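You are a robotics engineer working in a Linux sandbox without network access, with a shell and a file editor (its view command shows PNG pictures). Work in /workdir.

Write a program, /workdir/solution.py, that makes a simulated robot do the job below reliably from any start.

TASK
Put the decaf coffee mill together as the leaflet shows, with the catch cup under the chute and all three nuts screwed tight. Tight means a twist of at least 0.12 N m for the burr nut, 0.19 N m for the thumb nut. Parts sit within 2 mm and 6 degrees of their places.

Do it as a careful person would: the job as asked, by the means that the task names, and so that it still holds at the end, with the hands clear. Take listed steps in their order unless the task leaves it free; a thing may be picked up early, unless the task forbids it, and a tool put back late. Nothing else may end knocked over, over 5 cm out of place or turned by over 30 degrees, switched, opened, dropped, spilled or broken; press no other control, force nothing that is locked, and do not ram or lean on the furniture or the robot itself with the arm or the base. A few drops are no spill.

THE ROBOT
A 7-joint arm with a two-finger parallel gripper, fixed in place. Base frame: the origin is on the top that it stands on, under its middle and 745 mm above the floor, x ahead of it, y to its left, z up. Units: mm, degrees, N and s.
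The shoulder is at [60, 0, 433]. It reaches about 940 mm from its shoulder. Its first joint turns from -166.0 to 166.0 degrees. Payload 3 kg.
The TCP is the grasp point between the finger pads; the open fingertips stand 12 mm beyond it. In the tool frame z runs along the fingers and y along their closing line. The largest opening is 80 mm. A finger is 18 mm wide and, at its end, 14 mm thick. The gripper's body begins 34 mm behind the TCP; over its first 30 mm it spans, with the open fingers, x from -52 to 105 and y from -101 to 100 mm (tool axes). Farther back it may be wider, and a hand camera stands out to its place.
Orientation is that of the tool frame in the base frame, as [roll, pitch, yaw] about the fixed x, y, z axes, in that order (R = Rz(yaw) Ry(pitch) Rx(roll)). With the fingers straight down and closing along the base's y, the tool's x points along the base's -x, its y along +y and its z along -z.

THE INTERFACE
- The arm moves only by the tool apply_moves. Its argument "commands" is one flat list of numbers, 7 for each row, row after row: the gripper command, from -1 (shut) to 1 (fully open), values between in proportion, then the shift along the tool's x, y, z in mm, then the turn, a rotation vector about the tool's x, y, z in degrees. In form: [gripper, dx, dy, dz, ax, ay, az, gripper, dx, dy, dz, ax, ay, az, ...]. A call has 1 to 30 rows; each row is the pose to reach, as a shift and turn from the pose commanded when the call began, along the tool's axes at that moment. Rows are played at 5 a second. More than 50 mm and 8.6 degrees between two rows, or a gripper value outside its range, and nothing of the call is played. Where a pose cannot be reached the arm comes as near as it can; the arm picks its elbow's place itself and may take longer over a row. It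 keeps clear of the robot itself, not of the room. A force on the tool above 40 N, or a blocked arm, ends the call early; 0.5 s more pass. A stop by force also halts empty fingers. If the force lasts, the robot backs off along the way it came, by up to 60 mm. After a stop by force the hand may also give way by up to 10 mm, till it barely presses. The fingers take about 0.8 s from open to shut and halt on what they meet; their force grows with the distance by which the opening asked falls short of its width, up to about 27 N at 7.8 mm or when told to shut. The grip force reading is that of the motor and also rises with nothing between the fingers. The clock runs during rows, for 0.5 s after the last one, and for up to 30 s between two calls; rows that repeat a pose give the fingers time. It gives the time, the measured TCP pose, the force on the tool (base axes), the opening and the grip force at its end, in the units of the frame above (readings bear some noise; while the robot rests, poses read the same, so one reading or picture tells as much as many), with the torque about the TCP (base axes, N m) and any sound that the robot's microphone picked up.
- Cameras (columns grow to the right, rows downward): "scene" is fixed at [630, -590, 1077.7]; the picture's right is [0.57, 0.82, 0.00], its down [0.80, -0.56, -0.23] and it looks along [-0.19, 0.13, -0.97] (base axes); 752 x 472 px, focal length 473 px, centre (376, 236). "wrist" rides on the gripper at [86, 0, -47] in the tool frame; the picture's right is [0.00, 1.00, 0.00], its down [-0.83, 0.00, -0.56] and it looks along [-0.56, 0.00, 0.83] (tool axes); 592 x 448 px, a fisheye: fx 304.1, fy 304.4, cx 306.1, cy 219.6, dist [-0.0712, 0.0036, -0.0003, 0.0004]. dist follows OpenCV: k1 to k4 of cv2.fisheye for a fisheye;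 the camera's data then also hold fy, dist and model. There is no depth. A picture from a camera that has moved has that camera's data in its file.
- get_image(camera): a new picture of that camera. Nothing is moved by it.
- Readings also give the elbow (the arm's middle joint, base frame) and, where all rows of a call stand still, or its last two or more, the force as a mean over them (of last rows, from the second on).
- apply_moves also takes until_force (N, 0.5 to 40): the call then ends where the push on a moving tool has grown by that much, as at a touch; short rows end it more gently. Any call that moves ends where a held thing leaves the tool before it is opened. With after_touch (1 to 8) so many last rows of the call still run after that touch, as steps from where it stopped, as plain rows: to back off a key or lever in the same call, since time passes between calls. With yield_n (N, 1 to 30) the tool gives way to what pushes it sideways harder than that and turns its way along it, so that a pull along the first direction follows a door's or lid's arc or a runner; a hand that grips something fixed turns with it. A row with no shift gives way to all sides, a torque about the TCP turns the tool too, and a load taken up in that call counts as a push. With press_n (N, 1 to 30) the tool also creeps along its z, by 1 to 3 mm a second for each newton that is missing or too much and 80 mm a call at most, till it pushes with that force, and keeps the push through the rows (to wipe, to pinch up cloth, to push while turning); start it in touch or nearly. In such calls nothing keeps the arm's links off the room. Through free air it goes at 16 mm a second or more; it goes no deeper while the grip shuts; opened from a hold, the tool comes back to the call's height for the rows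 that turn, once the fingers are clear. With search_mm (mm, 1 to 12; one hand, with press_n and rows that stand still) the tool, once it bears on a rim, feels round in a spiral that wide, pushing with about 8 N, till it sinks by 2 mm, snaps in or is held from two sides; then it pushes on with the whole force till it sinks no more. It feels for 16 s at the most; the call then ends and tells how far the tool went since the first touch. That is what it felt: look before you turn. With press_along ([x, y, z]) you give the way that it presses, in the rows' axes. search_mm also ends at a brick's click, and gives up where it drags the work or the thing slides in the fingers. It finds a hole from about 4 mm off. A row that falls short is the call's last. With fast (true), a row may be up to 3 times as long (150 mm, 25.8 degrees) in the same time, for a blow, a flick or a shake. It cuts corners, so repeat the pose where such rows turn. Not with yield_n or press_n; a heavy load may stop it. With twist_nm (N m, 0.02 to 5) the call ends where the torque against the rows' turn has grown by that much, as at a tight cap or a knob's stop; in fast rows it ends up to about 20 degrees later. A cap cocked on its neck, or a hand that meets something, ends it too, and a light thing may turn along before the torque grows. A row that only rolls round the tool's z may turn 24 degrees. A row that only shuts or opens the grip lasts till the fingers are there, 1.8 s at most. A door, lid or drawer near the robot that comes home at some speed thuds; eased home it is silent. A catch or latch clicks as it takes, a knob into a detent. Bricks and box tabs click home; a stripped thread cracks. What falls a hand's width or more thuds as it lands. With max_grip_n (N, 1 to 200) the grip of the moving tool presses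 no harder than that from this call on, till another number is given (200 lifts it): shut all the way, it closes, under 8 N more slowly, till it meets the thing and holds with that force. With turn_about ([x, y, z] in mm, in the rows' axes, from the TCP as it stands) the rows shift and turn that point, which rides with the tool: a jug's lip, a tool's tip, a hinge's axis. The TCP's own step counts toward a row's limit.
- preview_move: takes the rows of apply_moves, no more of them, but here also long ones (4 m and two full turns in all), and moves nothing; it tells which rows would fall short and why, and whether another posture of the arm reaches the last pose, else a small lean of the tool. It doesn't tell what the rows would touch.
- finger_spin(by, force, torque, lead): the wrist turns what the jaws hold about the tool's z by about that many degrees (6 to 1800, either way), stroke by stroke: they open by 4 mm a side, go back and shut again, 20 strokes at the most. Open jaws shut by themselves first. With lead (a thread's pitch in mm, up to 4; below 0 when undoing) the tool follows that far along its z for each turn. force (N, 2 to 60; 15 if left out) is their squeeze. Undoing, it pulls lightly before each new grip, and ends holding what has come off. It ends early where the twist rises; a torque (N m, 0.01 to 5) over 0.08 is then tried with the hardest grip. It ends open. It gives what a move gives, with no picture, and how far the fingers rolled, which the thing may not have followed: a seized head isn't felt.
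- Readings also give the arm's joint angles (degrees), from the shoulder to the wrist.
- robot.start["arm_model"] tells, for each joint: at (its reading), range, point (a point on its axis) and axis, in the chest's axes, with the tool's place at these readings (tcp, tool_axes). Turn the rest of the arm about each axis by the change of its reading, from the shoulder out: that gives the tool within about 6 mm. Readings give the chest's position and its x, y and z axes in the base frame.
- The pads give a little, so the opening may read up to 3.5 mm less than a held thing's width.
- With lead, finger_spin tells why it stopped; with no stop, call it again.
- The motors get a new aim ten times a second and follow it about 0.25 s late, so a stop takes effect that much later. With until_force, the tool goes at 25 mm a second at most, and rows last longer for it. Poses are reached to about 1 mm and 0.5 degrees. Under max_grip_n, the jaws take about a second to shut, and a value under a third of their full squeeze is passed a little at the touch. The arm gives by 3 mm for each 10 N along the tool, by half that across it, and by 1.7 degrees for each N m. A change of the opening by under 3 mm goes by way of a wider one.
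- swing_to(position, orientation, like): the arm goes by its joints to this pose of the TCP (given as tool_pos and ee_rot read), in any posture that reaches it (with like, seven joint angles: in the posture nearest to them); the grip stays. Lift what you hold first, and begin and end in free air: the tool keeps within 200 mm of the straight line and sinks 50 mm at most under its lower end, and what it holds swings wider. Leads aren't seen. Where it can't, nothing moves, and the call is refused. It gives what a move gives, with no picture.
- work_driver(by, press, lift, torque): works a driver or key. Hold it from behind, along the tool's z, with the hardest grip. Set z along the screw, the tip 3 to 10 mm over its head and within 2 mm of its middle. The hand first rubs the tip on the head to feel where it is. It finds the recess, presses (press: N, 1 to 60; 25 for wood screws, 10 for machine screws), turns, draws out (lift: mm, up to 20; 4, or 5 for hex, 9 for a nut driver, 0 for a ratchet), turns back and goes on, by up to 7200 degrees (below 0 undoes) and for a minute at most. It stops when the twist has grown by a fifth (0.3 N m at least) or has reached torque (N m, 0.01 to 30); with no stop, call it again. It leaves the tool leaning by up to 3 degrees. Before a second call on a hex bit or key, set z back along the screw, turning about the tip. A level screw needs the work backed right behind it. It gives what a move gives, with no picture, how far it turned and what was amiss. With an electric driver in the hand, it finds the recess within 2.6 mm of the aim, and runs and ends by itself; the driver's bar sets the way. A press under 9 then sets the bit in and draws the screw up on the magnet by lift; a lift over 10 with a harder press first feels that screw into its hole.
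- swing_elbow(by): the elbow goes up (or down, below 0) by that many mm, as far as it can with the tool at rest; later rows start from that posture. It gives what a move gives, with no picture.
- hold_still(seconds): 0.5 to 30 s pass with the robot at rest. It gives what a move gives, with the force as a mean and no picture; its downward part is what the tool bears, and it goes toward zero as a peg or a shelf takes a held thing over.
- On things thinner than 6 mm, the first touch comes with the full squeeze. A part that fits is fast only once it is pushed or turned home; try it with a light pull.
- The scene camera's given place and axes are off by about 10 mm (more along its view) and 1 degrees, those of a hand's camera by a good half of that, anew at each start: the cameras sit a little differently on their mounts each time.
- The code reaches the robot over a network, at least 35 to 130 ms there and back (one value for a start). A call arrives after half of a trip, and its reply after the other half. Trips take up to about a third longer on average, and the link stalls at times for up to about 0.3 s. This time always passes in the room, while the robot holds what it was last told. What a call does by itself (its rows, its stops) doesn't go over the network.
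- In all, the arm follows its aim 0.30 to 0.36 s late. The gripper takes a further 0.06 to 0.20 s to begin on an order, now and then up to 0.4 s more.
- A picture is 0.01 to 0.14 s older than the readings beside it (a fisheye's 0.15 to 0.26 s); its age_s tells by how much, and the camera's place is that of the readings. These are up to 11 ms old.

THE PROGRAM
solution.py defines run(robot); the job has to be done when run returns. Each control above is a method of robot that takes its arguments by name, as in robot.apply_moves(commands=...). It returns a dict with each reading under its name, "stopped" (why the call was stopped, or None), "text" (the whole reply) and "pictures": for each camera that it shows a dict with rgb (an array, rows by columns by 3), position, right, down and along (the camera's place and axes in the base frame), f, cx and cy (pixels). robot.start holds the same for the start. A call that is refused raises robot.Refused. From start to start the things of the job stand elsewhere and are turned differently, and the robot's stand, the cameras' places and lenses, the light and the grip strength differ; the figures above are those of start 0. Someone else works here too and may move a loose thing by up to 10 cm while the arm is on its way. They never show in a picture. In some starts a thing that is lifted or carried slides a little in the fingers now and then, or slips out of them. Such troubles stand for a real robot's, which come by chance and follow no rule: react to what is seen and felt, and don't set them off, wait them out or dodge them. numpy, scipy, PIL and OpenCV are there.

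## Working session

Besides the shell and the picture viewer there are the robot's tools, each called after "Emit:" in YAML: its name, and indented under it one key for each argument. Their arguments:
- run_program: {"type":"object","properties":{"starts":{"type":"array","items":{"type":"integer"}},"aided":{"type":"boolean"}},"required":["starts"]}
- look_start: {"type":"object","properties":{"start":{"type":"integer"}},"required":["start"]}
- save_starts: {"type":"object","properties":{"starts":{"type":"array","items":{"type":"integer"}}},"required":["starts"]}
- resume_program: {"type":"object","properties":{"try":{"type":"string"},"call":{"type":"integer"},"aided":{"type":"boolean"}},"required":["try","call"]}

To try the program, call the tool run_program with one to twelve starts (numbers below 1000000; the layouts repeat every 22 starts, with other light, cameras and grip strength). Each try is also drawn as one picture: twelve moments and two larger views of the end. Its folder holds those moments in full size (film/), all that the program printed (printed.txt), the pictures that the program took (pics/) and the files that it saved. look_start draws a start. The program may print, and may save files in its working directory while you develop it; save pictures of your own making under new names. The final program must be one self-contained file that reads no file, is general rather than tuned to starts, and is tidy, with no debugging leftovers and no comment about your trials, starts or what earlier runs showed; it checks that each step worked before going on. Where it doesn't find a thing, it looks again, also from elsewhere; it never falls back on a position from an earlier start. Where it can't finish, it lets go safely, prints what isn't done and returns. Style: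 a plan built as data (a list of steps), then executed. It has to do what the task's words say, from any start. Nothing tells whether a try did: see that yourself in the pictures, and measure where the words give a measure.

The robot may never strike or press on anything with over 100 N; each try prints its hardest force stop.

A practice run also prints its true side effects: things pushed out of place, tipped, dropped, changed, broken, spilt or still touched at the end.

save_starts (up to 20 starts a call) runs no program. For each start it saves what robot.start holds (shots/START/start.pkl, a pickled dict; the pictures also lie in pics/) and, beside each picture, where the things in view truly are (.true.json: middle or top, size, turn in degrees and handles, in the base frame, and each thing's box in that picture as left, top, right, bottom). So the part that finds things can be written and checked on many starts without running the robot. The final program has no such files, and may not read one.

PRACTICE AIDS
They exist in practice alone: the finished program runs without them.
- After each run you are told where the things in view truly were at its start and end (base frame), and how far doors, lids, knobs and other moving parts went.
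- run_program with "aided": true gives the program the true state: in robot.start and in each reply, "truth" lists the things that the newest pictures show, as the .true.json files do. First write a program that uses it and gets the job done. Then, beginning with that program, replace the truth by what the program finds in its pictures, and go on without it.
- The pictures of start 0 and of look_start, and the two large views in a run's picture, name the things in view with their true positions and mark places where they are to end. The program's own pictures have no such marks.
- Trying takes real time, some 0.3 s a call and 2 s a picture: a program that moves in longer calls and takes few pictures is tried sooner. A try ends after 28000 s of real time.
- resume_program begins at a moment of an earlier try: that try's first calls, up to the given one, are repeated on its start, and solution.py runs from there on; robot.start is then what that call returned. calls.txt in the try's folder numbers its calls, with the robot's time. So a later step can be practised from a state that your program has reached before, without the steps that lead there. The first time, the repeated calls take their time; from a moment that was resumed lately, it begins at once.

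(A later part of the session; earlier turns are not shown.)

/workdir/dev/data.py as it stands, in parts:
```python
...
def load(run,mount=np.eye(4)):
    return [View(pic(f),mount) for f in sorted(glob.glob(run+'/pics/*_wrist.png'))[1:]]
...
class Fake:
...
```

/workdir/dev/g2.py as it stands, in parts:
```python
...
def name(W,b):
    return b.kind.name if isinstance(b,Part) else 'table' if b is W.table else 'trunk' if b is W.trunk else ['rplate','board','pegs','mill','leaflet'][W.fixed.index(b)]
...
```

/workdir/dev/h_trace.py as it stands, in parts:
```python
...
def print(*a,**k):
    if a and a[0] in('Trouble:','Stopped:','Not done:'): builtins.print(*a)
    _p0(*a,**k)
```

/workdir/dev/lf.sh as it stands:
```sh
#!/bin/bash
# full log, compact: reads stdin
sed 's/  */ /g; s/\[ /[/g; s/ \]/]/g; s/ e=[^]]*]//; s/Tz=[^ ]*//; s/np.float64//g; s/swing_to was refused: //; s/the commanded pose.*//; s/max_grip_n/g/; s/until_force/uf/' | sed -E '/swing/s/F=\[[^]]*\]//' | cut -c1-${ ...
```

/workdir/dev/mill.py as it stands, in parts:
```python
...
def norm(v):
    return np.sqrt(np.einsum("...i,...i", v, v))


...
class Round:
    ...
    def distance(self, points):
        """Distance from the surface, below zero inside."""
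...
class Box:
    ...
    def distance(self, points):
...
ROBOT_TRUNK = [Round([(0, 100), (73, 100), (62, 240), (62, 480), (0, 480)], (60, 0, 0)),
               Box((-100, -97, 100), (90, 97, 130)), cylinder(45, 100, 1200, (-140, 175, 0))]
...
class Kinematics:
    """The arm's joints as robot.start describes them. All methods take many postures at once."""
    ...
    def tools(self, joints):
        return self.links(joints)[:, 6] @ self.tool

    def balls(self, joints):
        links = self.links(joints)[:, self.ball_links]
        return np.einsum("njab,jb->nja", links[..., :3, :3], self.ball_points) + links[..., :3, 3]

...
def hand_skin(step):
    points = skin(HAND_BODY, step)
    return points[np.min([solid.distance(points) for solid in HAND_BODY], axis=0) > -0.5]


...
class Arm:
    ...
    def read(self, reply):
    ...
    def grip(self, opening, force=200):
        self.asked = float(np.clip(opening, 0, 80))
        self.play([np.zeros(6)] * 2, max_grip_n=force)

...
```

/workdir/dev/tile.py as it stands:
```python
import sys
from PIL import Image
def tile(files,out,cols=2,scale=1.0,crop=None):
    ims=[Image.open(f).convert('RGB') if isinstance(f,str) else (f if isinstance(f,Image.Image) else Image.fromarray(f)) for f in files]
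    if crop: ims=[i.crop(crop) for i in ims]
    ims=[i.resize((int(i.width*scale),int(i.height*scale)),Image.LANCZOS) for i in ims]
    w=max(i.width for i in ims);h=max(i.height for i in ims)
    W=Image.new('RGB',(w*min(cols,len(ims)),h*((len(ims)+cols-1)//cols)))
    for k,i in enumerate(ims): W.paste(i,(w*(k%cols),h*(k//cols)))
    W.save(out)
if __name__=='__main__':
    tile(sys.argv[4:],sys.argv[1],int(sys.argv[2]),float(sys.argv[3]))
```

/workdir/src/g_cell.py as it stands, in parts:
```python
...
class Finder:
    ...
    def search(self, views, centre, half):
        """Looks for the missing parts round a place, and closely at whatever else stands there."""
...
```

```bash
cd /workdir; cat > dev/r1.py <<'E'
import re,glob,sys,numpy as np
def nums(s): return np.array([float(x) for x in re.findall(r'-?\d+\.?\d*',s)])
def swings(pattern):
    out=[]
    for f in sorted(glob.glob(pattern)):
        q=None;p=None;w=80
        for l in open(f):
            if '!!' in l and 'no way' in l:
                g=re.findall(r'\[([^\]]*)\]',l)
                if len(g)==2 and q is not None: out.append((f.split('/')[-2],False,p,q,nums(g[0]),nums(g[1]),w,fresh))
            elif l.startswith('   [') and ' p=' in l:
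                pn=nums(re.search(r'p=\[([^\]]*)\]',l).group(1)); w=float(re.search(r'w=([\d.]+)',l).group(1))
                m=re.search(r' q=\[([^\]]*)\]',l)
                if m:
                    qn=nums(m.group(1))
                    if q is not None: out.append((f.split('/')[-2],True,p,q,pn,qn,w,fresh))
                    q=qn; fresh=True; p0=pn
                elif q is not None: fresh=np.linalg.norm(pn-p0)<8
                p=pn
    return out
if __name__=='__main__':
    S=swings('/workdir/runs/022*/log.txt')
    seen=set()
    for r,ok,p,q,pn,qn,w,fr in S:
        if not ok:
            key=(r,tuple((pn/6).round()),tuple((p/30).round()))
            if key in seen: continue
            seen.add(key)
            if sum(k[:2]==key[:2] for k in seen)<=3: print(r[4:],p.round().astype(int).tolist(),q.astype(int).tolist(),'->',pn.astype(int).tolist(),qn.astype(int).tolist(),w)
    print(len(S),sum(not s[1] for s in S))
    ok=[s for s in swings('/workdir/runs/0[12]*/log.txt') if s[1] and s[5][3]>=167]
    for s in ok[::max(1,len(ok)//25)]: print('OK',s[0][4:],s[4].round().astype(int).tolist(),s[5].astype(int).tolist(),s[6])
E
python3 dev/r1.py | sed 's/, /,/g'; python3 -c "
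import pickle;d=pickle.load(open('/workdir/shots/0/start.pkl','rb'));print(d['arm_model']['range'])"
```

```text
start25 [163,164,189] [67,-3,8,169,-28,54,-85] -> [-116,369,167] [125,13,-11,159,-10,-1,-100] 0.0
start25 [40,295,188] [91,-2,5,165,-16,33,-95] -> [-116,369,167] [125,13,-11,159,-10,-1,-100] 0.0
start25 [40,295,188] [91,-2,5,165,-16,33,-95] -> [-116,369,197] [117,6,-4,160,-16,5,-95] 0.0
start25 [-38,341,203] [96,-2,11,163,-9,22,-100] -> [-116,369,167] [125,13,-11,159,-10,-1,-100] 0.0
start25 [-38,341,203] [96,-2,11,163,-9,22,-100] -> [-125,389,207] [115,6,-1,156,-13,8,-98] 0.0
start25 [-38,341,203] [96,-2,11,163,-9,22,-100] -> [-81,357,215] [111,-1,0,161,-6,16,-102] 0.0
start25 [-45,446,273] [93,-3,10,156,-6,10,-103] -> [-125,389,207] [115,6,-1,156,-13,8,-98] 0.0
start25 [-126,368,165] [118,14,-8,155,-42,3,-160] -> [-100,379,164] [112,13,4,153,42,13,-105] 0.0
start25 [494,375,290] [38,15,1,121,8,44,79] -> [-130,367,175] [119,11,0,154,16,14,103] 0.0
start25 [148,494,253] [77,9,2,138,10,33,93] -> [-130,367,175] [119,11,0,154,16,14,103] 0.0
start25 [-12,454,240] [96,5,3,146,11,28,100] -> [-130,367,175] [119,11,0,154,16,14,103] 0.0
start25 [-115,418,265] [102,-1,12,153,16,19,101] -> [-136,418,282] [111,-3,6,153,16,16,102] 0.0
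start25 [25,513,433] [95,-16,0,149,4,14,-37] -> [-128,369,175] [117,11,-1,155,-9,11,-145] 0.0
start25 [-60,471,334] [105,-8,-1,152,-2,16,-87] -> [-117,357,174] [125,10,-11,160,-20,0,-91] 0.0
start25 [-64,464,326] [105,-8,0,153,-2,15,-88] -> [-128,369,175] [117,11,-1,155,-9,11,-145] 0.0
start25 [-65,461,324] [106,-8,-1,153,-1,15,-92] -> [-138,357,174] [118,11,-4,155,-42,8,-160] 0.0
start25 [-101,372,172] [106,12,5,150,41,26,-18] -> [-117,357,174] [125,10,-11,160,-20,0,-91] 0.0
start25 [-84,376,198] [106,5,6,156,5,18,-50] -> [-117,357,174] [125,10,-11,160,-20,0,-91] 0.0
start25 [-84,376,198] [106,5,6,156,5,18,-50] -> [-97,371,214] [113,1,0,159,-6,14,-72] 0.0
start25 [-84,376,198] [106,5,6,156,5,18,-50] -> [-117,357,204] [115,3,-2,162,-18,6,-93] 0.0
start25 [-95,412,251] [103,-1,7,158,-8,9,-86] -> [-117,357,204] [115,3,-2,162,-18,6,-93] 0.0
start25 [-95,412,251] [103,-1,7,158,-8,9,-86] -> [-110,386,241] [113,-2,0,160,-9,10,-93] 0.0
start25 [-95,412,251] [103,-1,7,158,-8,9,-86] -> [-128,368,175] [117,11,-1,155,-9,11,-145] 0.0
start25 [39,522,452] [91,-17,0,149,-16,11,-63] -> [-138,357,174] [118,11,-4,155,-42,8,-160] 0.0
start30 [143,265,163] [66,3,1,165,39,34,78] -> [-119,372,172] [122,12,-9,158,-16,0,-95] 32.7
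start30 [63,377,210] [74,-1,16,162,12,17,-9] -> [-119,372,172] [122,12,-9,158,-16,0,-95] 32.7
start30 [-29,418,250] [95,-2,7,160,-2,9,-52] -> [-119,372,172] [122,12,-9,158,-16,0,-95] 32.7
start30 [-78,400,241] [99,-2,10,160,-4,10,-77] -> [-119,372,202] [115,5,-2,159,-16,6,-95] 32.7
start30 [-78,400,241] [99,-2,10,160,-4,10,-77] -> [-102,387,237] [112,-1,0,159,-6,11,-89] 32.7
start30 [-60,471,301] [96,-3,8,154,-8,4,-88] -> [-119,372,202] [115,5,-2,159,-16,6,-95] 32.7
start30 [-100,400,230] [107,2,6,158,3,10,-71] -> [-110,387,231] [113,1,0,158,-5,11,-84] 32.7
start30 [314,289,222] [32,-1,10,167,-30,-3,61] -> [221,133,108] [-34,26,37,172,-56,9,80] 71.8
start30 [292,189,160] [-26,7,56,172,-17,4,51] -> [222,133,108] [-34,26,37,172,-56,9,80] 71.8
start30 [292,189,160] [-26,7,56,172,-17,4,51] -> [266,170,153] [-53,20,66,172,-46,12,72] 71.8
start30 [338,237,203] [-19,-1,56,167,-17,4,51] -> [266,170,153] [-53,20,66,172,-46,12,72] 71.8
start30 [338,237,203] [-19,-1,56,167,-17,4,51] -> [299,190,171] [-54,15,74,170,-40,10,68] 71.8
start30 [432,207,261] [-26,-8,55,162,-20,4,53] -> [299,190,171] [-54,15,74,170,-40,10,68] 71.8
start35 [290,-64,135] [-12,6,-3,170,13,21,64] -> [262,-63,101] [6,27,-39,172,-65,-20,-102] 30.6
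start35 [336,-97,141] [-4,9,-20,171,-31,1,-15] -> [262,-63,101] [6,27,-39,172,-65,-20,-102] 30.6
start35 [347,-83,151] [2,11,-32,171,-50,-10,-57] -> [262,-63,101] [6,27,-39,172,-65,-20,-102] 30.6
start37 [-34,308,122] [120,16,-14,166,-14,1,-59] -> [-35,310,122] [112,17,-2,168,5,-8,-166] 38.1
start37 [-55,345,170] [117,8,-10,166,-9,-4,-109] -> [-35,310,122] [112,17,-2,168,5,-8,-166] 38.1
start37 [-61,362,196] [114,4,-7,167,-5,-6,-135] -> [-35,310,122] [112,17,-2,168,5,-8,-166] 38.1
start37 [-63,376,221] [123,1,-15,168,-1,-8,-158] -> [-35,310,152] [119,9,-8,170,9,-2,-168] 38.1
start37 [-35,335,119] [100,17,5,156,4,17,-170] -> [-79,307,75] [123,30,-3,143,-28,37,-75] 67.1
start37 [-69,314,124] [110,18,3,152,-11,31,-123] -> [-79,307,75] [123,30,-3,143,-28,37,-75] 67.1
start37 [-69,314,124] [110,18,3,152,-11,31,-123] -> [-77,308,129] [118,18,-1,149,-17,38,-101] 67.1
start37 [-91,342,170] [116,14,1,144,-15,47,-104] -> [-79,307,75] [123,30,-3,143,-28,37,-75] 67.1
start37 [-105,354,164] [117,15,2,144,-26,42,-82] -> [-95,332,188] [121,10,0,146,-22,48,-84] 67.1
start37 [-105,354,164] [117,15,2,144,-26,42,-82] -> [-95,332,238] [121,2,0,147,-20,56,-87] 67.1
start37 [-38,308,123] [90,16,15,167,4,-4,101] -> [-94,337,137] [108,15,5,155,-11,17,102] 67.1
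start37 [-38,308,123] [90,16,15,167,4,-4,101] -> [-81,295,119] [113,16,2,157,-3,21,96] 67.1
start37 [-38,308,123] [90,16,15,167,4,-4,101] -> [-97,330,129] [115,16,0,160,0,4,94] 67.1
start37 [-123,375,190] [112,9,4,149,-19,27,103] -> [-109,340,158] [120,14,-1,148,-20,36,101] 67.1
start37 [-123,375,190] [112,9,4,149,-19,27,103] -> [-124,374,219] [117,4,0,150,-15,32,100] 67.1
start37 [-34,307,122] [121,16,-15,165,-17,1,-57] -> [-88,301,78] [125,29,-3,144,-26,38,-75] 76.0
start37 [-34,307,122] [121,16,-15,165,-17,1,-57] -> [-86,341,142] [123,14,-9,154,-21,19,-66] 76.0
start37 [-34,307,122] [121,16,-15,165,-17,1,-57] -> [-62,304,123] [117,16,-3,156,-24,24,-65] 76.0
start37 [-34,307,122] [121,16,-15,165,-17,1,-57] -> [-121,366,191] [129,8,-15,160,-17,1,-57] 76.0
start37 [-34,307,122] [121,16,-15,165,-17,1,-57] -> [-110,379,210] [123,4,-9,154,-21,19,-66] 76.0
start37 [-34,307,122] [121,16,-15,165,-17,1,-57] -> [-88,301,148] [124,16,-1,148,-23,46,-79] 76.0
start37 [-77,339,170] [112,10,2,152,-19,35,-70] -> [-88,301,78] [125,29,-3,144,-26,38,-75] 76.0
start37 [-77,339,170] [112,10,2,152,-19,35,-70] -> [-87,321,154] [119,14,-1,149,-20,40,-75] 76.0
start37 [-37,307,123] [90,16,16,167,5,-3,100] -> [-94,340,116] [114,20,0,157,0,3,72] 66.8
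start37 [-97,330,170] [113,10,3,152,-1,33,95] -> [-79,307,76] [126,29,-5,144,-25,37,103] 66.8
start37 [-97,330,170] [113,10,3,152,-1,33,95] -> [-94,317,152] [119,14,-1,149,-12,39,98] 66.8
start37 [-112,357,210] [112,6,4,147,-1,41,95] -> [-79,307,76] [126,29,-5,144,-25,37,103] 66.8
start37 [-113,356,175] [116,13,3,145,-20,40,102] -> [-79,307,76] [126,29,-5,144,-25,37,103] 66.8
start37 [-113,356,175] [116,13,3,145,-20,40,102] -> [-102,332,193] [121,9,0,146,-19,48,98] 66.8
start37 [-113,356,175] [116,13,3,145,-20,40,102] -> [-102,332,243] [121,1,0,146,-17,55,95] 66.8
start37 [-11,406,194] [105,8,-5,163,-2,-8,-161] -> [-109,417,238] [116,5,-4,160,2,-8,-163] 66.8
start37 [-27,360,186] [115,5,-12,167,-4,-2,-159] -> [-35,310,153] [119,8,-8,170,9,-2,-168] 66.8
start37 [-88,345,136] [111,18,3,146,-8,36,-125] -> [-89,301,77] [125,29,-3,144,-26,38,-75] 76.1
start37 [-100,371,176] [110,15,4,141,-7,44,-126] -> [-89,301,147] [124,16,-1,148,-23,46,-79] 76.1
start37 [-103,339,180] [116,14,4,142,-19,52,-91] -> [-89,301,147] [124,16,-1,148,-23,46,-79] 76.1
start37 [-103,339,180] [116,14,4,142,-19,52,-91] -> [-89,301,197] [124,7,0,149,-21,53,-82] 76.1
start37 [-103,339,180] [116,14,4,142,-19,52,-91] -> [-104,339,250] [121,4,0,142,-15,61,-95] 76.1
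start37 [-37,308,122] [91,16,16,167,8,-3,98] -> [-100,329,170] [116,7,0,161,0,12,94] 67.0
start37 [-37,308,122] [91,16,16,167,8,-3,98] -> [-94,340,170] [114,8,0,160,0,12,72] 67.0
start37 [-108,354,166] [117,11,-1,153,-2,23,96] -> [-102,327,147] [119,15,-1,149,-14,34,99] 67.0
start37 [-108,354,166] [117,11,-1,153,-2,23,96] -> [-115,355,157] [116,13,0,156,0,12,85] 67.0
start37 [-108,354,166] [117,11,-1,153,-2,23,96] -> [-115,355,230] [119,5,0,145,-10,49,95] 67.0
start37 [-103,342,173] [116,11,2,148,-18,38,-100] -> [-100,323,194] [121,8,0,148,-18,47,-92] 76.2
start37 [-103,342,173] [116,11,2,148,-18,38,-100] -> [-139,390,250] [120,2,0,146,-22,38,-87] 76.2
start37 [-103,342,173] [116,11,2,148,-18,38,-100] -> [-103,342,242] [118,0,0,149,-13,48,-104] 76.2
start37 [-103,342,173] [116,11,2,148,-18,38,-100] -> [-100,323,244] [121,0,0,148,-16,55,-94] 76.2
start37 [-121,383,230] [109,2,6,152,0,26,94] -> [-115,343,176] [119,10,0,149,-11,36,97] 67.0
start37 [-121,383,230] [109,2,6,152,0,26,94] -> [-127,367,186] [117,8,0,154,0,18,86] 67.0
start37 [-121,383,230] [109,2,6,152,0,26,94] -> [-127,367,230] [119,5,0,144,-9,45,95] 67.0
start37 [-130,399,269] [109,-2,7,148,0,33,94] -> [-149,412,301] [117,-4,1,146,-12,35,98] 67.0
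start37 [-130,399,269] [109,-2,7,148,0,33,94] -> [-132,398,299] [115,-6,1,147,0,38,94] 67.0
start37 [-74,404,231] [118,3,-12,163,-11,-7,-142] -> [-36,310,152] [119,9,-8,170,9,-2,-168] 67.0
start37 [-74,404,231] [118,3,-12,163,-11,-7,-142] -> [-142,409,257] [123,2,-7,161,-3,-8,-154] 67.0
start37 [-131,358,167] [117,15,3,144,-12,36,-98] -> [-143,377,230] [120,8,0,140,-8,47,-101] 75.9
start37 [-131,358,167] [117,15,3,144,-12,36,-98] -> [-128,355,159] [118,13,0,155,0,13,-107] 75.9
start37 [-131,358,167] [117,15,3,144,-12,36,-98] -> [-130,383,230] [116,3,0,151,0,26,-106] 75.9
start37 [-131,358,167] [117,15,3,144,-12,36,-98] -> [-143,377,290] [120,0,0,139,-7,56,-102] 75.9
start37 [-38,348,169] [90,8,18,166,12,-3,95] -> [-94,340,115] [114,20,0,157,0,3,72] 67.3
start37 [-96,386,241] [106,2,8,146,-10,42,101] -> [-99,349,224] [118,5,0,146,-14,49,98] 67.3
start37 [-117,398,228] [112,5,4,147,-25,33,-72] -> [-106,355,216] [119,6,0,147,-21,45,-79] 67.3
start37 [-117,398,228] [112,5,4,147,-25,33,-72] -> [-117,396,297] [117,-5,1,146,-19,43,-78] 67.3
start37 [-117,398,228] [112,5,4,147,-25,33,-72] -> [-106,355,266] [119,-2,1,146,-18,52,-82] 67.3
start37 [7,406,191] [81,8,16,162,6,-3,100] -> [-94,340,115] [114,20,0,157,0,3,72] 67.3
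start37 [-104,338,151] [118,14,0,150,-13,31,94] -> [-118,356,164] [122,14,-3,147,-19,34,99] 67.3
start40 [334,216,256] [36,-12,6,161,-22,38,-38] -> [-170,336,144] [122,17,2,148,18,23,-28] 80.1
start40 [109,406,260] [77,-5,7,155,-1,30,-34] -> [-170,336,144] [122,17,2,148,18,23,-28] 80.1
start40 [-46,427,263] [86,-2,18,152,9,26,-31] -> [-170,336,144] [122,17,2,148,18,23,-28] 80.1
start40 [-127,415,266] [91,-1,24,150,14,25,-30] -> [-167,404,267] [106,0,13,149,16,24,-29] 80.1
start40 [-195,401,219] [119,11,2,140,12,34,-23] -> [-190,337,144] [129,18,-2,146,-15,24,-85] 80.1
start40 [-195,401,219] [119,11,2,140,12,34,-23] -> [-192,371,209] [124,10,0,143,-1,33,-54] 80.1
start40 [-169,467,278] [114,7,2,138,-2,29,-54] -> [-190,337,144] [129,18,-2,146,-15,24,-85] 80.1
start40 [-169,467,278] [114,7,2,138,-2,29,-54] -> [-187,406,236] [122,8,0,142,-7,31,-70] 80.1
start40 [-180,439,234] [117,10,2,141,-16,25,-83] -> [-190,337,144] [129,18,-2,146,-15,24,-85] 80.1
start40 [-180,439,234] [117,10,2,141,-16,25,-83] -> [-197,398,227] [124,9,-1,142,-12,31,-87] 80.1
start40 [-180,439,234] [117,10,2,141,-16,25,-83] -> [-220,377,184] [128,17,-1,137,-11,34,-88] 80.1
start40 [-185,353,141] [119,22,5,137,0,39,-57] -> [-206,331,141] [131,22,-1,138,-10,38,50] 80.1
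start40 [-185,353,141] [119,22,5,137,0,39,-57] -> [-196,342,171] [127,17,0,138,-4,42,-5] 80.1
start40 [-185,353,141] [119,22,5,137,0,39,-57] -> [-251,416,181] [127,21,0,133,0,26,-8] 80.1
start40 [-185,353,141] [119,22,5,137,0,39,-57] -> [-224,379,181] [128,21,0,129,-3,47,-5] 80.1
start40 [-183,445,231] [115,14,4,133,-6,38,-3] -> [-206,331,141] [131,22,-1,138,-10,38,50] 80.1
start40 [-183,445,231] [115,14,4,133,-6,38,-3] -> [-201,389,214] [125,14,0,136,-6,42,22] 80.1
start40 [-230,432,224] [120,15,4,134,-2,31,18] -> [-206,331,141] [131,22,-1,138,-10,38,50] 80.1
start40 [-230,432,224] [120,15,4,134,-2,31,18] -> [-223,381,209] [127,14,0,136,-5,38,33] 80.1
start40 [-230,432,224] [120,15,4,134,-2,31,18] -> [-214,384,211] [125,12,0,140,4,33,45] 80.1
start40 [-242,423,221] [122,17,3,130,3,38,47] -> [-221,376,184] [126,17,0,137,7,36,76] 80.1
start40 [-242,423,221] [122,17,3,130,3,38,47] -> [-248,419,220] [125,18,0,128,5,41,61] 80.1
start40 [-242,423,221] [122,17,3,130,3,38,47] -> [-251,417,230] [127,14,0,134,0,32,82] 80.1
start40 [-176,353,141] [120,20,2,142,31,31,94] -> [-195,338,170] [125,16,1,141,9,38,73] 80.1
start40 [-223,377,180] [122,20,4,132,7,43,76] -> [-216,354,189] [128,16,0,136,-1,44,62] 80.1
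start40 [-223,377,180] [122,20,4,132,7,43,76] -> [-260,411,199] [128,19,0,133,0,28,62] 80.1
start40 [-223,377,180] [122,20,4,132,7,43,76] -> [-237,368,181] [131,21,-1,130,-9,47,49] 80.1
start40 [-201,433,231] [119,14,3,133,-12,38,52] -> [-216,392,223] [127,13,0,134,-9,44,49] 80.1
start40 [-201,433,231] [119,14,3,133,-12,38,52] -> [-204,384,214] [124,12,0,139,0,36,62] 80.1
start40 [-201,433,231] [119,14,3,133,-12,38,52] -> [-222,377,184] [126,17,0,137,7,36,76] 80.1
start40 [-201,433,231] [119,14,3,133,-12,38,52] -> [-252,417,230] [127,14,0,134,0,32,82] 80.1
start40 [-51,329,188] [100,2,8,159,12,28,-63] -> [-93,301,153] [117,9,-2,161,-25,18,-86] 80.1
start40 [-51,329,188] [100,2,8,159,12,28,-63] -> [-80,350,221] [108,-3,3,160,-7,23,-74] 80.1
start40 [-51,329,188] [100,2,8,159,12,28,-63] -> [-93,301,183] [117,2,0,162,-20,24,-90] 80.1
start40 [-83,351,211] [101,2,12,154,-5,33,-75] -> [-93,301,153] [117,9,-2,161,-25,18,-86] 80.1
start40 [-83,351,211] [101,2,12,154,-5,33,-75] -> [-98,360,233] [109,-3,5,158,-15,26,-80] 80.1
start40 [-83,351,211] [101,2,12,154,-5,33,-75] -> [-93,301,183] [117,2,0,162,-20,24,-90] 80.1
start40 [-83,351,211] [101,2,12,154,-5,33,-75] -> [-87,330,211] [114,-1,1,158,-11,31,-83] 80.1
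start40 [-75,398,230] [98,1,10,156,-26,18,-85] -> [-93,301,153] [117,9,-2,161,-25,18,-86] 80.1
start40 [-151,375,118] [113,24,6,142,7,24,-159] -> [-173,349,120] [129,24,-3,141,-29,30,-27] 80.1
start40 [-151,375,118] [113,24,6,142,7,24,-159] -> [-165,359,148] [123,19,0,143,-9,31,-95] 80.1
start40 [-190,400,158] [121,20,1,142,-2,19,-102] -> [-173,349,120] [129,24,-3,141,-29,30,-27] 80.1
start40 [-190,400,158] [121,20,1,142,-2,19,-102] -> [-187,371,167] [125,17,-1,142,-13,28,-66] 80.1
start40 [-190,400,158] [121,20,1,142,-2,19,-102] -> [-184,366,160] [129,19,-2,139,-25,36,-31] 80.1
start40 [-201,391,160] [122,19,2,142,-2,19,-55] -> [-173,349,120] [129,24,-3,141,-29,30,-27] 80.1
start40 [-201,391,160] [122,19,2,142,-2,19,-55] -> [-192,366,167] [126,16,-1,143,-13,28,-43] 80.1
start40 [-201,391,160] [122,19,2,142,-2,19,-55] -> [-184,366,160] [129,19,-2,139,-25,36,-31] 80.1
start40 [-151,371,120] [114,25,4,137,12,36,16] -> [-210,333,146] [132,20,-1,140,-16,35,100] 80.1
start40 [-179,352,162] [123,18,1,139,-2,39,58] -> [-210,333,146] [132,20,-1,140,-16,35,100] 80.1
start40 [-179,352,162] [123,18,1,139,-2,39,58] -> [-194,344,184] [128,14,0,140,-8,41,78] 80.1
start40 [-179,352,162] [123,18,1,139,-2,39,58] -> [-249,419,230] [126,14,0,134,0,32,69] 80.1
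start40 [-179,352,162] [123,18,1,139,-2,39,58] -> [-221,381,194] [128,19,0,131,-7,46,77] 80.1
start40 [-179,352,162] [123,18,1,139,-2,39,58] -> [-267,405,230] [129,14,0,134,0,32,83] 80.1
start40 [-179,352,162] [123,18,1,139,-2,39,58] -> [-239,369,186] [132,19,-1,132,-14,44,96] 80.1
start40 [-171,350,80] [124,34,5,131,-38,44,-194] -> [-172,350,150] [127,23,3,135,-32,50,-200] 58.4
start40 [-171,350,80] [124,34,5,131,-38,44,-194] -> [-172,350,200] [127,15,4,136,-29,55,-204] 58.4
start40 [-171,350,80] [124,34,5,131,-38,44,-194] -> [-184,356,173] [112,21,19,134,-34,54,-199] 58.4
start40 [-81,347,145] [103,15,7,150,9,30,-36] -> [-82,328,179] [113,6,0,156,-5,29,-63] 30.1
start40 [-114,403,189] [109,11,4,149,-2,20,-67] -> [-106,353,200] [115,4,0,156,-10,24,-79] 30.1
start40 [-114,403,189] [109,11,4,149,-2,20,-67] -> [-110,334,194] [118,4,0,156,-17,27,-92] 30.1
start40 [-74,398,230] [105,0,3,156,-25,18,-85] -> [-89,350,220] [113,-2,0,159,-19,23,-90] 30.1
start40 [-76,336,138] [107,16,4,150,2,31,-115] -> [-87,310,188] [116,1,0,161,-19,25,-92] 30.1
start40 [-76,336,138] [107,16,4,150,2,31,-115] -> [-80,325,195] [114,3,0,156,-6,33,-105] 30.1
start40 [-112,402,205] [108,8,5,149,-2,23,-110] -> [-87,310,188] [116,1,0,161,-19,25,-92] 30.1
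start40 [-112,402,205] [108,8,5,149,-2,23,-110] -> [-101,356,227] [115,-1,0,156,-8,29,-103] 30.1
start40 [-125,390,227] [109,4,7,150,-1,26,-109] -> [-87,310,188] [116,1,0,161,-19,25,-92] 30.1
start40 [-125,390,227] [109,4,7,150,-1,26,-109] -> [-103,342,228] [117,-2,0,156,-14,33,-96] 30.1
start40 [-125,390,257] [108,-1,7,150,1,31,-110] -> [-115,377,277] [112,-8,4,156,-9,28,-101] 30.1
start40 [-56,392,198] [96,9,8,146,20,39,-39] -> [-89,294,134] [116,14,1,156,8,27,-115] 30.1
start40 [-77,344,193] [100,6,9,152,12,38,-75] -> [-89,294,134] [116,14,1,156,8,27,-115] 30.1
start40 [-96,352,213] [100,2,13,154,9,32,-94] -> [-89,294,134] [116,14,1,156,8,27,-115] 30.1
start40 [-107,355,224] [101,0,14,155,9,30,-105] -> [-114,356,230] [108,-1,7,155,8,28,-110] 30.1
start40 [-138,388,193] [112,10,4,150,-2,21,-106] -> [-114,342,191] [116,6,0,153,4,29,-111] 30.1
start40 [-138,388,193] [112,10,4,150,-2,21,-106] -> [-177,342,207] [124,6,1,151,8,27,-115] 30.1
start40 [-7,268,159] [95,9,-1,158,33,46,-72] -> [-83,297,134] [115,14,1,156,7,27,-116] 49.3
start40 [-33,283,173] [98,5,6,158,17,42,-91] -> [-83,297,134] [115,14,1,156,7,27,-116] 49.3
start40 [-65,326,199] [100,1,9,157,12,34,-103] -> [-83,297,134] [115,14,1,156,7,27,-116] 49.3
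start40 [-86,301,195] [102,2,13,157,7,38,-113] -> [-88,300,195] [114,2,1,157,8,38,-114] 49.3
start40 [-86,301,195] [102,2,13,157,7,38,-113] -> [-168,345,241] [116,0,7,152,7,32,-114] 49.3
start40 [-76,435,264] [93,0,14,149,3,27,-111] -> [-171,409,282] [112,-1,8,147,5,27,-114] 49.3
start40 [-91,321,201] [95,2,19,155,8,36,-102] -> [-171,354,244] [113,0,10,151,8,32,-109] 49.3
start40 [-92,309,197] [95,2,20,156,8,37,-109] -> [-93,303,196] [114,2,1,157,9,37,-113] 49.3
start40 [-92,309,197] [95,2,20,156,8,37,-109] -> [-166,350,275] [103,-6,20,151,8,37,-109] 49.3
2300 429
OK start11 [347,-59,270] [-29,-18,-2,168,52,56,-120] 80.0
OK start9 [327,-116,125] [0,18,-8,172,28,-15,-80] 24.2
OK start2 [368,-22,217] [-5,-10,-1,167,12,31,-151] 16.8
OK start9 [366,-118,165] [-3,10,-4,172,33,-15,-84] 23.5
OK start27 [278,83,131] [21,7,-2,171,-39,19,59] 24.0
OK start29 [284,131,135] [33,8,4,171,42,11,-50] 37.9
OK start27 [171,268,152] [68,5,-3,168,-22,16,42] 80.0
OK start27 [396,157,180] [16,9,0,168,-28,-14,68] 55.7
OK start38 [233,246,124] [43,14,8,169,-7,-1,-24] 45.8
OK start38 [293,210,230] [43,-14,-1,172,-1,23,-166] 24.9
OK start22 [242,37,175] [6,1,11,167,-9,52,-26] 79.7
OK start22 [266,-129,138] [-60,8,10,172,-67,4,-118] 59.9
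OK start25 [316,195,131] [39,15,-7,169,-18,-10,95] 55.8
OK start30 [337,52,248] [15,-18,1,168,-18,45,32] 79.9
OK start30 [230,155,187] [52,-5,-7,168,-9,45,30] 32.7
OK start30 [338,-78,250] [-22,-17,-5,168,34,46,36] 32.7
OK start30 [228,153,132] [39,7,2,170,20,25,23] 71.8
OK start30 [315,289,222] [30,-1,11,167,-31,-2,62] 71.8
OK start30 [228,153,132] [40,7,1,170,19,25,24] 71.8
OK start30 [228,153,132] [38,7,3,170,19,25,23] 71.8
OK start35 [369,-121,175] [-5,6,-27,170,-40,-8,-58] 30.6
OK start35 [401,-50,242] [-3,-2,-30,172,-65,-20,-102] 30.6
OK start35 [405,-170,263] [-12,-12,-17,169,-9,4,-20] 30.6
OK start35 [218,-216,134] [-50,9,2,169,45,11,-48] 23.7
OK start37 [-63,375,217] [120,2,-14,168,-6,-8,-152] 38.1
OK start40 [172,300,119] [86,17,-11,167,9,-5,-113] 26.8
[[-164.0, 164.0], [-99.0, 99.0], [-164.0, 164.0], [6.0, 174.0], [-164.0, 164.0], [-33.0, 179.0], [-209.0, 119.0]]
```

```bash
cd /workdir; cat > dev/r2.py <<'E'
from data import *
from r1 import swings
S=swings('/workdir/runs/0[12]*/log.txt')
K=Kinematics(Fake(0).start)
ok=np.array([s[5] for s in S if s[1]]); bad=np.unique(np.array([s[5] for s in S if not s[1] and len(s[5])==7]),axis=0)
okb,badb=K.balls(ok),K.balls(bad)
side=lambda q:q[:,0]+q[:,2]>80
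print(len(ok),len(bad),side(ok).sum(),side(bad).sum())
hs=hand_skin(12)
def pts(q):
    T=K.tools(q); h=hs@T[:,:3,:3].transpose(0,2,1)+T[:,None,:3,3]
    return np.concatenate([K.balls(q),h],1)
R=np.r_[K.ball_radii,np.zeros(len(hs))]
A,B=pts(ok[side(ok)]),pts(bad[side(bad)])
res=[]
for x in range(-220,-80,10):
  for y in range(100,260,10):
    ga,gb=[(norm(P[...,:2]-(x,y))-R).min(1) for P in (A,B)]
    for r in range(10,100,3): res.append(((ga<r).sum()+(gb>=r).sum(),(ga<r).sum(),x,y,r,round(ga.min())))
res.sort(); print([tuple(map(int,r)) for r in res[:6]])
_,_,x,y,r,_=res[0]
for nm,P in(('ok',A),('bad',B)):
    g=norm(P[...,:2]-(x,y))-R; print(nm,np.percentile(g.min(1),[0,2,5,10,25,50,75,90,100]).round(),np.bincount(np.minimum(g.argmin(1),15)))
print([ (k,round((norm(A[:,k,:2]-(x,y))-R[k]).min())) for k in range(15)], (norm(A[:,15:,:2]-(x,y))).min())
E
cd dev; python3 r2.py
```

```text
4079 185 370 139
[(27, 20, -160, 180, 19, -42), (32, 17, -160, 190, 10, -50), (32, 20, -170, 190, 16, -41), (32, 20, -150, 180, 13, -45), (33, 13, -160, 180, 16, -42), (33, 14, -170, 180, 22, -35)]
ok [-42.  13.  19.  21.  28.  47.  81. 113. 148.] [  0   0   0 118   0   6   0  38 109  98   0   0   0   0   0   1]
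bad [-20. -17. -14.  -9.  -0.   6.  14.  18.  54.] [ 0  0  0  5  6 20  0 27 50 31]
[(0, 21), (1, 70), (2, 63), (3, -42), (4, 15), (5, 20), (6, 31), (7, 20), (8, 10), (9, 18), (10, 75), (11, 90), (12, 99), (13, 112), (14, 88)] 69.46148175081127
```

View /workdir/shots/15/pics/000_scene.png

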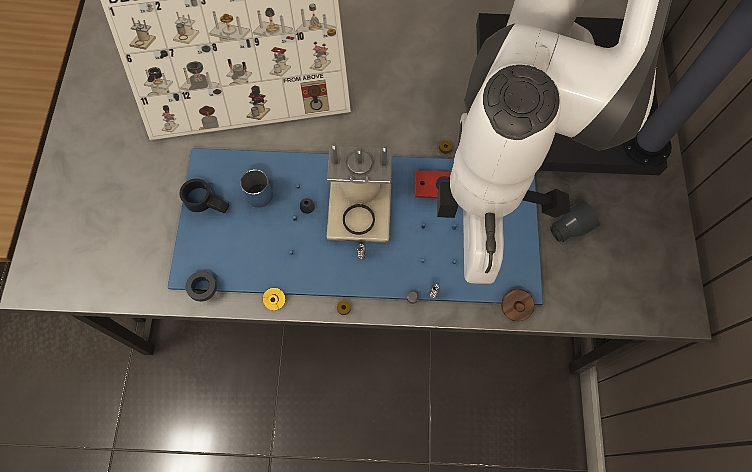

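```bash
cd /workdir; cat > dev/r2.py <<'E'
from data import *
from r1 import swings
S=swings('/workdir/runs/0[12]*/log.txt')
K=Kinematics(Fake(0).start)
ok=np.array([s[5] for s in S if s[1]]); bad=np.unique(np.array([s[5] for s in S if not s[1] and len(s[5])==7]),axis=0)
A,B=K.balls(ok),K.balls(bad); R=K.ball_radii
res=[]
sl=slice(4,11)
for x in range(-200,-120,5):
  for y in range(150,220,5):
    ga,gb=[(norm(P[:,sl,:2]-(x,y))-R[sl]).min(1) for P in (A,B)]
    for r in range(0,60,2): res.append(((ga<r).sum()+(gb>=r).sum(),(ga<r).sum(),x,y,r,round(ga.min())))
res.sort(); print([tuple(map(int,r)) for r in res[:5]])
_,_,x,y,r,_=res[0]
rest=(norm(B[:,sl,:2]-(x,y))-R[sl]).min(1)>=r
tr=ROBOT_TRUNK[0]
def tg(P): return (tr.distance(P.reshape(-1,3)).reshape(P.shape[:2])-R)
print('ok trunk gaps per ball',tg(A).min(0).round(),np.percentile(tg(A),0.2,axis=0).round())
for q,P in list(zip(bad[rest],B[rest]))[::2]:
    print(q.astype(int).tolist(),'pole',(norm(P[3:10,:2]-(x,y))-R[3:10]).min().round(),'trunk',tg(P[None])[0,6:11].round().astype(int).tolist())
E
cd dev; python3 r2.py | sed 's/, /,/g'
```

```text
[(62,6,-160,170,26,20),(62,9,-155,175,20,14),(62,10,-165,165,34,26),(63,8,-170,160,40,32),(64,6,-175,150,50,43)]
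ok trunk gaps per ball [168.  68. 185. 185. 224. 157. 106.  57.  31.  12.  43.  76.  73.  73.  57.] [168.  68. 185. 185. 227. 161. 110.  61.  37.  29.  57. 112. 109. 108.  87.]
[-80,-11,2,103,72,21,-53] pole 236.0 trunk [315,388,455,490,432]
[-71,1,0,140,2,44,-163] pole 314.0 trunk [210,227,259,287,274]
[-61,7,1,101,73,21,-53] pole 342.0 trunk [310,386,457,496,441]
[-53,20,66,172,-46,12,72] pole 306.0 trunk [110,70,55,54,89]
[-50,1,2,108,72,21,-53] pole 308.0 trunk [297,369,436,471,413]
[-47,-23,-4,144,72,20,-53] pole 181.0 trunk [210,256,297,311,244]
[-45,7,1,101,73,21,-53] pole 338.0 trunk [310,386,457,496,441]
[-42,11,2,103,72,21,-53] pole 356.0 trunk [305,381,451,490,435]
[-38,-3,0,157,60,19,-38] pole 281.0 trunk [158,196,234,252,188]
[-37,-5,-1,148,62,18,-39] pole 269.0 trunk [187,232,275,294,232]
[-33,-5,4,149,71,17,-49] pole 262.0 trunk [184,231,274,293,227]
[-28,5,2,106,71,21,-52] pole 314.0 trunk [300,374,442,478,421]
[-10,-23,-14,152,8,-13,-170] pole 162.0 trunk [184,190,206,222,202]
[6,11,-8,133,-151,-17,-31] pole 312.0 trunk [230,231,257,293,314]
[6,27,-39,172,-65,-20,-103] pole 339.0 trunk [115,71,30,0,67]
[14,3,-17,142,-114,-11,-112] pole 273.0 trunk [204,176,180,215,267]
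[19,7,-37,136,-160,-27,-72] pole 307.0 trunk [222,226,251,285,296]
[27,-3,-37,141,-160,-27,-72] pole 258.0 trunk [208,206,226,257,267]
[27,15,-37,141,-160,-27,-72] pole 324.0 trunk [207,210,234,262,274]
[31,2,-33,142,-108,-13,-3] pole 265.0 trunk [204,173,176,212,266]
[35,7,-37,136,-160,-27,-72] pole 281.0 trunk [222,226,251,285,296]
[42,3,-54,143,-160,-27,24] pole 279.0 trunk [201,199,219,250,261]
[50,11,-54,148,-160,-27,24] pole 284.0 trunk [186,181,200,225,238]
[108,-3,3,160,-7,23,-74] pole 26.0 trunk [149,143,157,176,172]
[112,13,4,153,42,13,-105] pole 54.0 trunk [171,210,251,260,204]
[115,-6,1,147,0,38,94] pole 28.0 trunk [191,199,223,247,236]
[116,5,-4,160,2,-8,-163] pole 27.0 trunk [148,152,174,184,169]
[120,8,0,140,-8,47,-101] pole 30.0 trunk [210,221,251,280,279]
```

```bash
cd /workdir; cat > dev/r3.py <<'E'
import re,glob,sys,numpy as np
from r1 import nums
for f in sorted(glob.glob(sys.argv[1])):
    L=open(f).read().split('\n'); grip=None
    for i,l in enumerate(L):
        if "'max_grip_n': 26" in l: grip=(float(re.search(r'\[([\d.]+)\]',l).group(1)),nums(re.search(r'p=\[([^\]]*)\]',l).group(1)))
        if l.startswith(' examine'): name=l.split(': ')[1][:12]
        if 'left the tool' in l and l.startswith('   ['):
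            t=float(re.search(r'\[([\d.]+)\]',l).group(1)); p=nums(re.search(r'p=\[([^\]]*)\]',l).group(1))
            nx=next((m for m in L[i:] if m.startswith(' examine') and name[:6] in m),None)
            d=nx and nums(re.search(r'\[([^\]]*)\]',nx).group(1))
            print(f.split('/')[-2],name,l.split()[1],f'dt {t-grip[0]:.1f} up {p[2]-grip[1][2]:.0f} across {np.linalg.norm((p-grip[1])[:2]):.0f}','LOST' if nx is None else f"-> {np.linalg.norm((d-p)[:2]):.0f} tilt {nx.split('tilt ')[1].split()[0]}")
E
cd dev; python3 r3.py '/workdir/runs/0[12]*/log.txt'
```

```text
018_start27 sweeper whee swing dt 9.6 up 222 across 184 -> 9 tilt 24.3
018_start27 thumb nut [4 swing dt 11.7 up 9 across 72 LOST
018_start29 thumb nut [6 swing dt 7.7 up 194 across 202 -> 143 tilt 26.8
018_start29 thumb nut [5 apply dt 2.6 up 44 across 0 -> 1 tilt 0.0
019_start25 catch cup [5 swing dt 13.0 up 101 across 120 -> 254 tilt 90.0
019_start27 catch cup [  swing dt 11.1 up 95 across 117 -> 135 tilt 90.0
019_start27 bridge plate apply dt 3.0 up 44 across 1 -> 1 tilt 0.0
019_start27 bridge plate apply dt 2.2 up 31 across 1 -> 1 tilt 0.0
019_start27 thumb nut [  apply dt 2.4 up 35 across 2 -> 459 tilt 180.0
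019_start35 sweeper whee apply dt 2.9 up 46 across 1 -> 0 tilt 0.0
022_start25 sweeper whee apply dt 2.6 up 41 across 0 -> 0 tilt 0.0
022_start25 sweeper whee swing dt 10.8 up 172 across 137 -> 36 tilt 23.1
022_start25 hopper [486. swing dt 9.4 up 148 across 76 LOST
022_start30 bridge plate apply dt 3.4 up 37 across 27 -> 15 tilt 0.0
022_start35 catch cup [  swing dt 19.8 up 75 across 267 -> 2 tilt 179.1
022_start35 thumb nut [  swing dt 13.4 up 231 across 227 -> 63 tilt 0.0
022_start40 spring [-104 apply dt 0.0 up 0 across 0 -> 30 tilt 90.0
```

```bash
cd /workdir; grep -n -A32 "^class Body" src/d_sight.py; for r in 022_start30 022_start22; do grep -n -B3 "no free way" runs/$r/log.txt | grep -v '!!' | dev/lf.sh 150 | head -24; done
```

```text
153:class Body:
154-    """Solids at a pose in the base frame."""
155-
156-    def __init__(self, solids, frame=np.eye(4)):
157-        self.solids, self.frame = solids, frame
158-        self.middles = carry(self.frame, [solid.middle for solid in self.solids])
159-        self.reaches = np.array([solid.reach for solid in self.solids])
160-        self.middle = self.middles[0]
161-        self.reach = np.max(norm(self.middles - self.middle) + self.reaches)
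162-
163-    def hides(self, eye, points):
164-        rays, toward = unit(points - eye), self.middles - eye
165-        miss = np.sum(toward ** 2, axis=1) - np.maximum(rays @ toward.T, 0) ** 2
166-        near = [solid for solid, met in zip(self.solids, (miss < self.reaches ** 2).any(axis=0)) if met]
167-        if not near:
168-            return np.zeros(len(points), bool)
169-        return hidden(near, into(self.frame, eye), into(self.frame, points))
170-
171-    def clearance(self, points, radii, enough):
172-        """The least gap between the body and the balls, or `enough` if that is less."""
173-        low, high = points.min(axis=0), points.max(axis=0)
174-        apart = norm(self.middles - np.clip(self.middles, low, high)) - self.reaches - radii.max()
175-        for k in np.flatnonzero(apart < enough):
176-            near = norm(points - self.middles[k]) - radii < self.reaches[k] + enough
177-            if near.any():
178-                gaps = self.solids[k].distance(into(self.frame, points[near])) - radii[near]
179-                enough = min(enough, gaps.min())
180-        return enough
181-
182-
183-def edge_score(views, body, shifts=np.zeros((1, 3)), slack=1, spacing=3, screens=()):
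184-    """The share of the body's outline that the pictures show as edges, for each shift."""
185-    votes, most = zip(*[view.edge_votes(body, shifts, slack, spacing, screens) for view in views])
33- access (10s): None
34- access (12s): thumb nut lean -20 gap 1.4 o 58 n 18
35- [203.1] apply p=[215.62 142.03 163.7] tilt=35.4 w=58.4 F=[-0.3 0.5 0.2]  {'g': 200} 
36:Trouble: there is no free way for the arm
--
77- [448.2] apply p=[190.44 59.59 111.29] tilt=27.9 w=24.8 F=[0.3 0. -0.5]  {'uf': 14} 
78- look_in_hand (0s): moved [-0.2 0. -0.3] turned [-0. -0. -0.] thumb nut [185.2 56.2 98.6] tilt 8.0 sc 0.74 pic40 TRUE d=[-0.2 -0.2 -0.6] tilt 9
79- parking (0s): lean -20 at [514. 78. 32.] tilt 0
80:Trouble: there is no free way for the arm
--
426- [1977.2] swing p=[313.96 288.71 222.02] tilt=16.4 w=71.8   dq=9 q=[32 -1 10 167 -30 -3 61] 
428:Trouble: there is no free way for the arm
--
450- [2112.5] swing p=[314.05 288.62 221.86] tilt=16.5 w=71.8   dq=8 q=[30 -1 11 167 -32 -3 62] 
452:Trouble: there is no free way for the arm
--
474- [2244.4] swing p=[314.57 289.11 221.82] tilt=16.3 w=71.8   dq=8 q=[30 -1 11 167 -31 -2 62] 
476:Trouble: there is no free way for the arm
--
498- [2366.7] swing p=[313.46 289.24 221.93] tilt=16.2 w=71.8   dq=8 q=[30 -1 11 167 -32 -2 62] 
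500:Trouble: there is no free way for the arm
--
516- [2459.0] swing p=[432.45 207.23 261.04] tilt=20.5 w=71.8   dq=3 q=[-26 -8 55 162 -20 4 53] 
518:Trouble: there is no free way for the arm
336- [1145.9] apply p=[236. -196.84 31.32] tilt=0.1 w=56.0 F=[-0.4 -0.7 0.3]  {'g': 26} 
337- [1148.5] apply p=[234.5 -196.44 76.52] tilt=0.1 w=56.0 F=[-0.4 0.4 -0.4]  {'uf': 14} 
338- look_in_hand (0s): moved [-0. 0.1 -0.2] turned [-0. -0. -0.1] bridge plate [234.7 -209.8 73.4] tilt 0.2 sc 0.86 pic110 TRUE d=[-0.7 -0.2 -0.4] ti
339:Trouble: there is no free way for the arm
```

```bash
cd /workdir; sed -n '28,37p;62,92p' runs/022_start30/log.txt | dev/lf.sh 130; echo; sed -n '330,345p' runs/022_start22/log.txt | dev/lf.sh 130; python3 - <<'E'
from PIL import Image
a=Image.open('/workdir/shots/8/pics/000_scene.png'); a.save('/workdir/v/a.png')
E
```

```text
 [162.2] swing p=[234.73 104.86 181.6] tilt=38.5 w=79.9   dq=3 q=[49 -4 -3 171 -36 48 -63] 
 [167.6] swing p=[163.74 136.43 171.59] tilt=49.4 w=79.9   dq=6 q=[56 7 5 164 -12 59 38] 
 [171.7] swing p=[215.86 142.46 163.6] tilt=35.4 w=79.9   dq=5 q=[46 3 -5 165 3 47 85] 
 examine (3s): thumb nut [178.3 22.8 7.] tilt 0.0 sc 0.99 pic26 TRUE d=[0.7 -0.8 0.] tilt 0
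 by_parking (5s): None
 access (10s): None
 access (12s): thumb nut lean -20 gap 1.4 o 58 n 18
 [203.1] apply p=[215.62 142.03 163.7] tilt=35.4 w=58.4 F=[-0.3 0.5 0.2]  {'g': 200} 
Trouble: there is no free way for the arm
 [259.9] swing p=[214.02 156.23 130.3] tilt=26.0 w=58.4   dq=3 q=[45 8 2 169 -19 29 23] 
 [383.0] swing p=[262.42 104.39 169.87] tilt=26.9 w=0.0   dq=1 q=[33 -3 1 172 -35 36 -112] 
 [389.5] swing p=[419.82 132.3 296.9] tilt=27.2 w=0.0   dq=2 q=[29 -18 -1 168 59 7 -10] 
 [392.9] swing p=[237.02 4.4 198.2] tilt=10.1 w=0.0   dq=1 q=[20 3 2 164 156 -20 90] 
 examine (4s): thumb nut [178.7 22.4 7.] tilt 0.0 sc 0.92 pic38 TRUE d=[0.3 -0.4 0.] tilt 0
 by_parking (5s): None
 access (9s): None
 access (10s): thumb nut lean -20 gap 1.4 o 59 n 17
 [421.5] apply p=[237.6 3.82 197.74] tilt=10.0 w=58.2 F=[-0.7 1.1 0.6]  {'g': 200} 
 [428.7] swing p=[237. 3.72 227.84] tilt=10.0 w=58.2   dq=9 q=[18 -3 1 164 161 -26 82] 
 [430.6] swing p=[295.3 194.02 343.74] tilt=30.6 w=58.2   dq=1 q=[50 -27 2 159 156 -20 90] 
 [433.4] swing p=[190.8 59.12 110.84] tilt=27.6 w=58.2   dq=2 q=[13 37 19 148 155 -27 30] 
 [437.2] apply p=[199.6 26.22 56.34] tilt=21.7 w=58.2 F=[-0.5 0.1 -0.4]  {'uf': 5} 
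 take [-0.3 0.3 0.] z 0.0 thumb nut [178.4 22.7 7.] tilt 0.0 sc 0.71 pic39 TRUE d=[0.6 -0.7 -0.] tilt 0
 [441.2] apply p=[187.84 12.89 20.99] tilt=20.6 w=57.7 F=[-0.3 0.1 1.4]  {'uf': 5} 
 [442.9] apply p=[187.74 12.79 20.89] tilt=20.3 w=24.9 F=[-0.9 0.9 0.1]  {'g': 26} 
 [448.2] apply p=[190.44 59.59 111.29] tilt=27.9 w=24.8 F=[0.3 0. -0.5]  {'uf': 14} 
 look_in_hand (0s): moved [-0.2 0. -0.3] turned [-0. -0. -0.] thumb nut [185.2 56.2 98.6] tilt 8.0 sc 0.74 pic40 TRUE d=[-0.2 -0.2
 parking (0s): lean -20 at [514. 78. 32.] tilt 0
Trouble: there is no free way for the arm
 parking (0s): lean -20 at [511. 74. 32.] tilt 0
 parking (0s): lean -20 at [506. 80. 32.] tilt 0
 parking (0s): lean -20 at [511. 81. 32.] tilt 0
 [473.1] apply p=[190.58 58.83 53.46] tilt=27.6 w=24.8 F=[-2.8 0.5 0.5]  {'uf': 3} stopped in row 8: TOUCH
 [474.5] apply p=[190.68 59.33 53.66] tilt=27.4 w=32.7 F=[0. 0.1 0.6]  {'g': 200} 
 [476.6] apply p=[189.98 59.03 111.56] tilt=27.9 w=32.7 F=[-0.2 0.5 -0.2]  
 [509.1] swing p=[202.48 117.03 161.56] tilt=16.9 w=32.7   dq=3 q=[62 17 3 158 147 -21 53] 
 [514.1] swing p=[310.04 266.23 175.27] tilt=16.9 w=32.7   dq=1 q=[50 6 0 159 66 16 2] 
 [517.0] swing p=[249.14 100.63 152.37] tilt=44.3 w=32.7   dq=1 q=[35 11 0 159 -15 54 -49] 
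 [520.8] swing p=[252.56 133.35 187.95] tilt=34.9 w=32.7   dq=2 q=[39 -1 2 163 -14 52 -15] 
 [522.7] swing p=[200.46 116.25 161.75] tilt=40.4 w=32.7   dq=5 q=[42 4 4 168 -14 49 20] 
 examine (11s): None

 examine (2s): bridge plate [235.6 -210.1 27.9] tilt 0.0 sc 1.12 pic108 TRUE d=[-0.6 0.1 0.1] tilt 0
 direct (5s): hold lean 0 at [-14. 0. 7.5] c1.4 pick lean 0 c0.6 o72 put lean 0 c0.2
 [1137.9] apply p=[277.55 -215.89 126.49] tilt=17.0 w=72.4 F=[-0.6 0.1 0.7]  {'g': 200} 
 [1140.0] swing p=[236.05 -195.99 76.79] tilt=0.1 w=72.4   dq=3 q=[-47 28 -2 171 -3 -19 -136] 
 take [-0.4 -0.3 0.] z 24.0 bridge plate [235.2 -210.4 27.9] tilt 0.0 sc 1.05 pic109 TRUE d=[-0.2 0.4 0.1] tilt 0
 [1144.0] apply p=[236.1 -196.94 31.32] tilt=0.1 w=72.4 F=[0.1 -0.9 0.1]  {'uf': 5} 
 [1145.9] apply p=[236. -196.84 31.32] tilt=0.1 w=56.0 F=[-0.4 -0.7 0.3]  {'g': 26} 
 [1148.5] apply p=[234.5 -196.44 76.52] tilt=0.1 w=56.0 F=[-0.4 0.4 -0.4]  {'uf': 14} 
 look_in_hand (0s): moved [-0. 0.1 -0.2] turned [-0. -0. -0.1] bridge plate [234.7 -209.8 73.4] tilt 0.2 sc 0.86 pic110 TRUE d=[-0
Trouble: there is no free way for the arm
 parking (0s): lean -10 at [255. -582. 31.] tilt 10
 parking (0s): lean -10 at [261. -606. 31.] tilt 10
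 parking (0s): lean -10 at [422. -426. 31.] tilt 10
 [1161.7] apply p=[235.22 -196.42 31.25] tilt=0.1 w=56.0 F=[1. -0.4 0.1]  {'uf': 3} stopped in row 6: TOUCH
 [1163.4] apply p=[235.12 -196.32 31.25] tilt=0.1 w=63.8 F=[0.1 -0.5 -0.3]  {'g': 200} 
 [1165.2] apply p=[235.32 -196.52 76.95] tilt=0.1 w=63.8 F=[0.3 -0.2 0.]  
```

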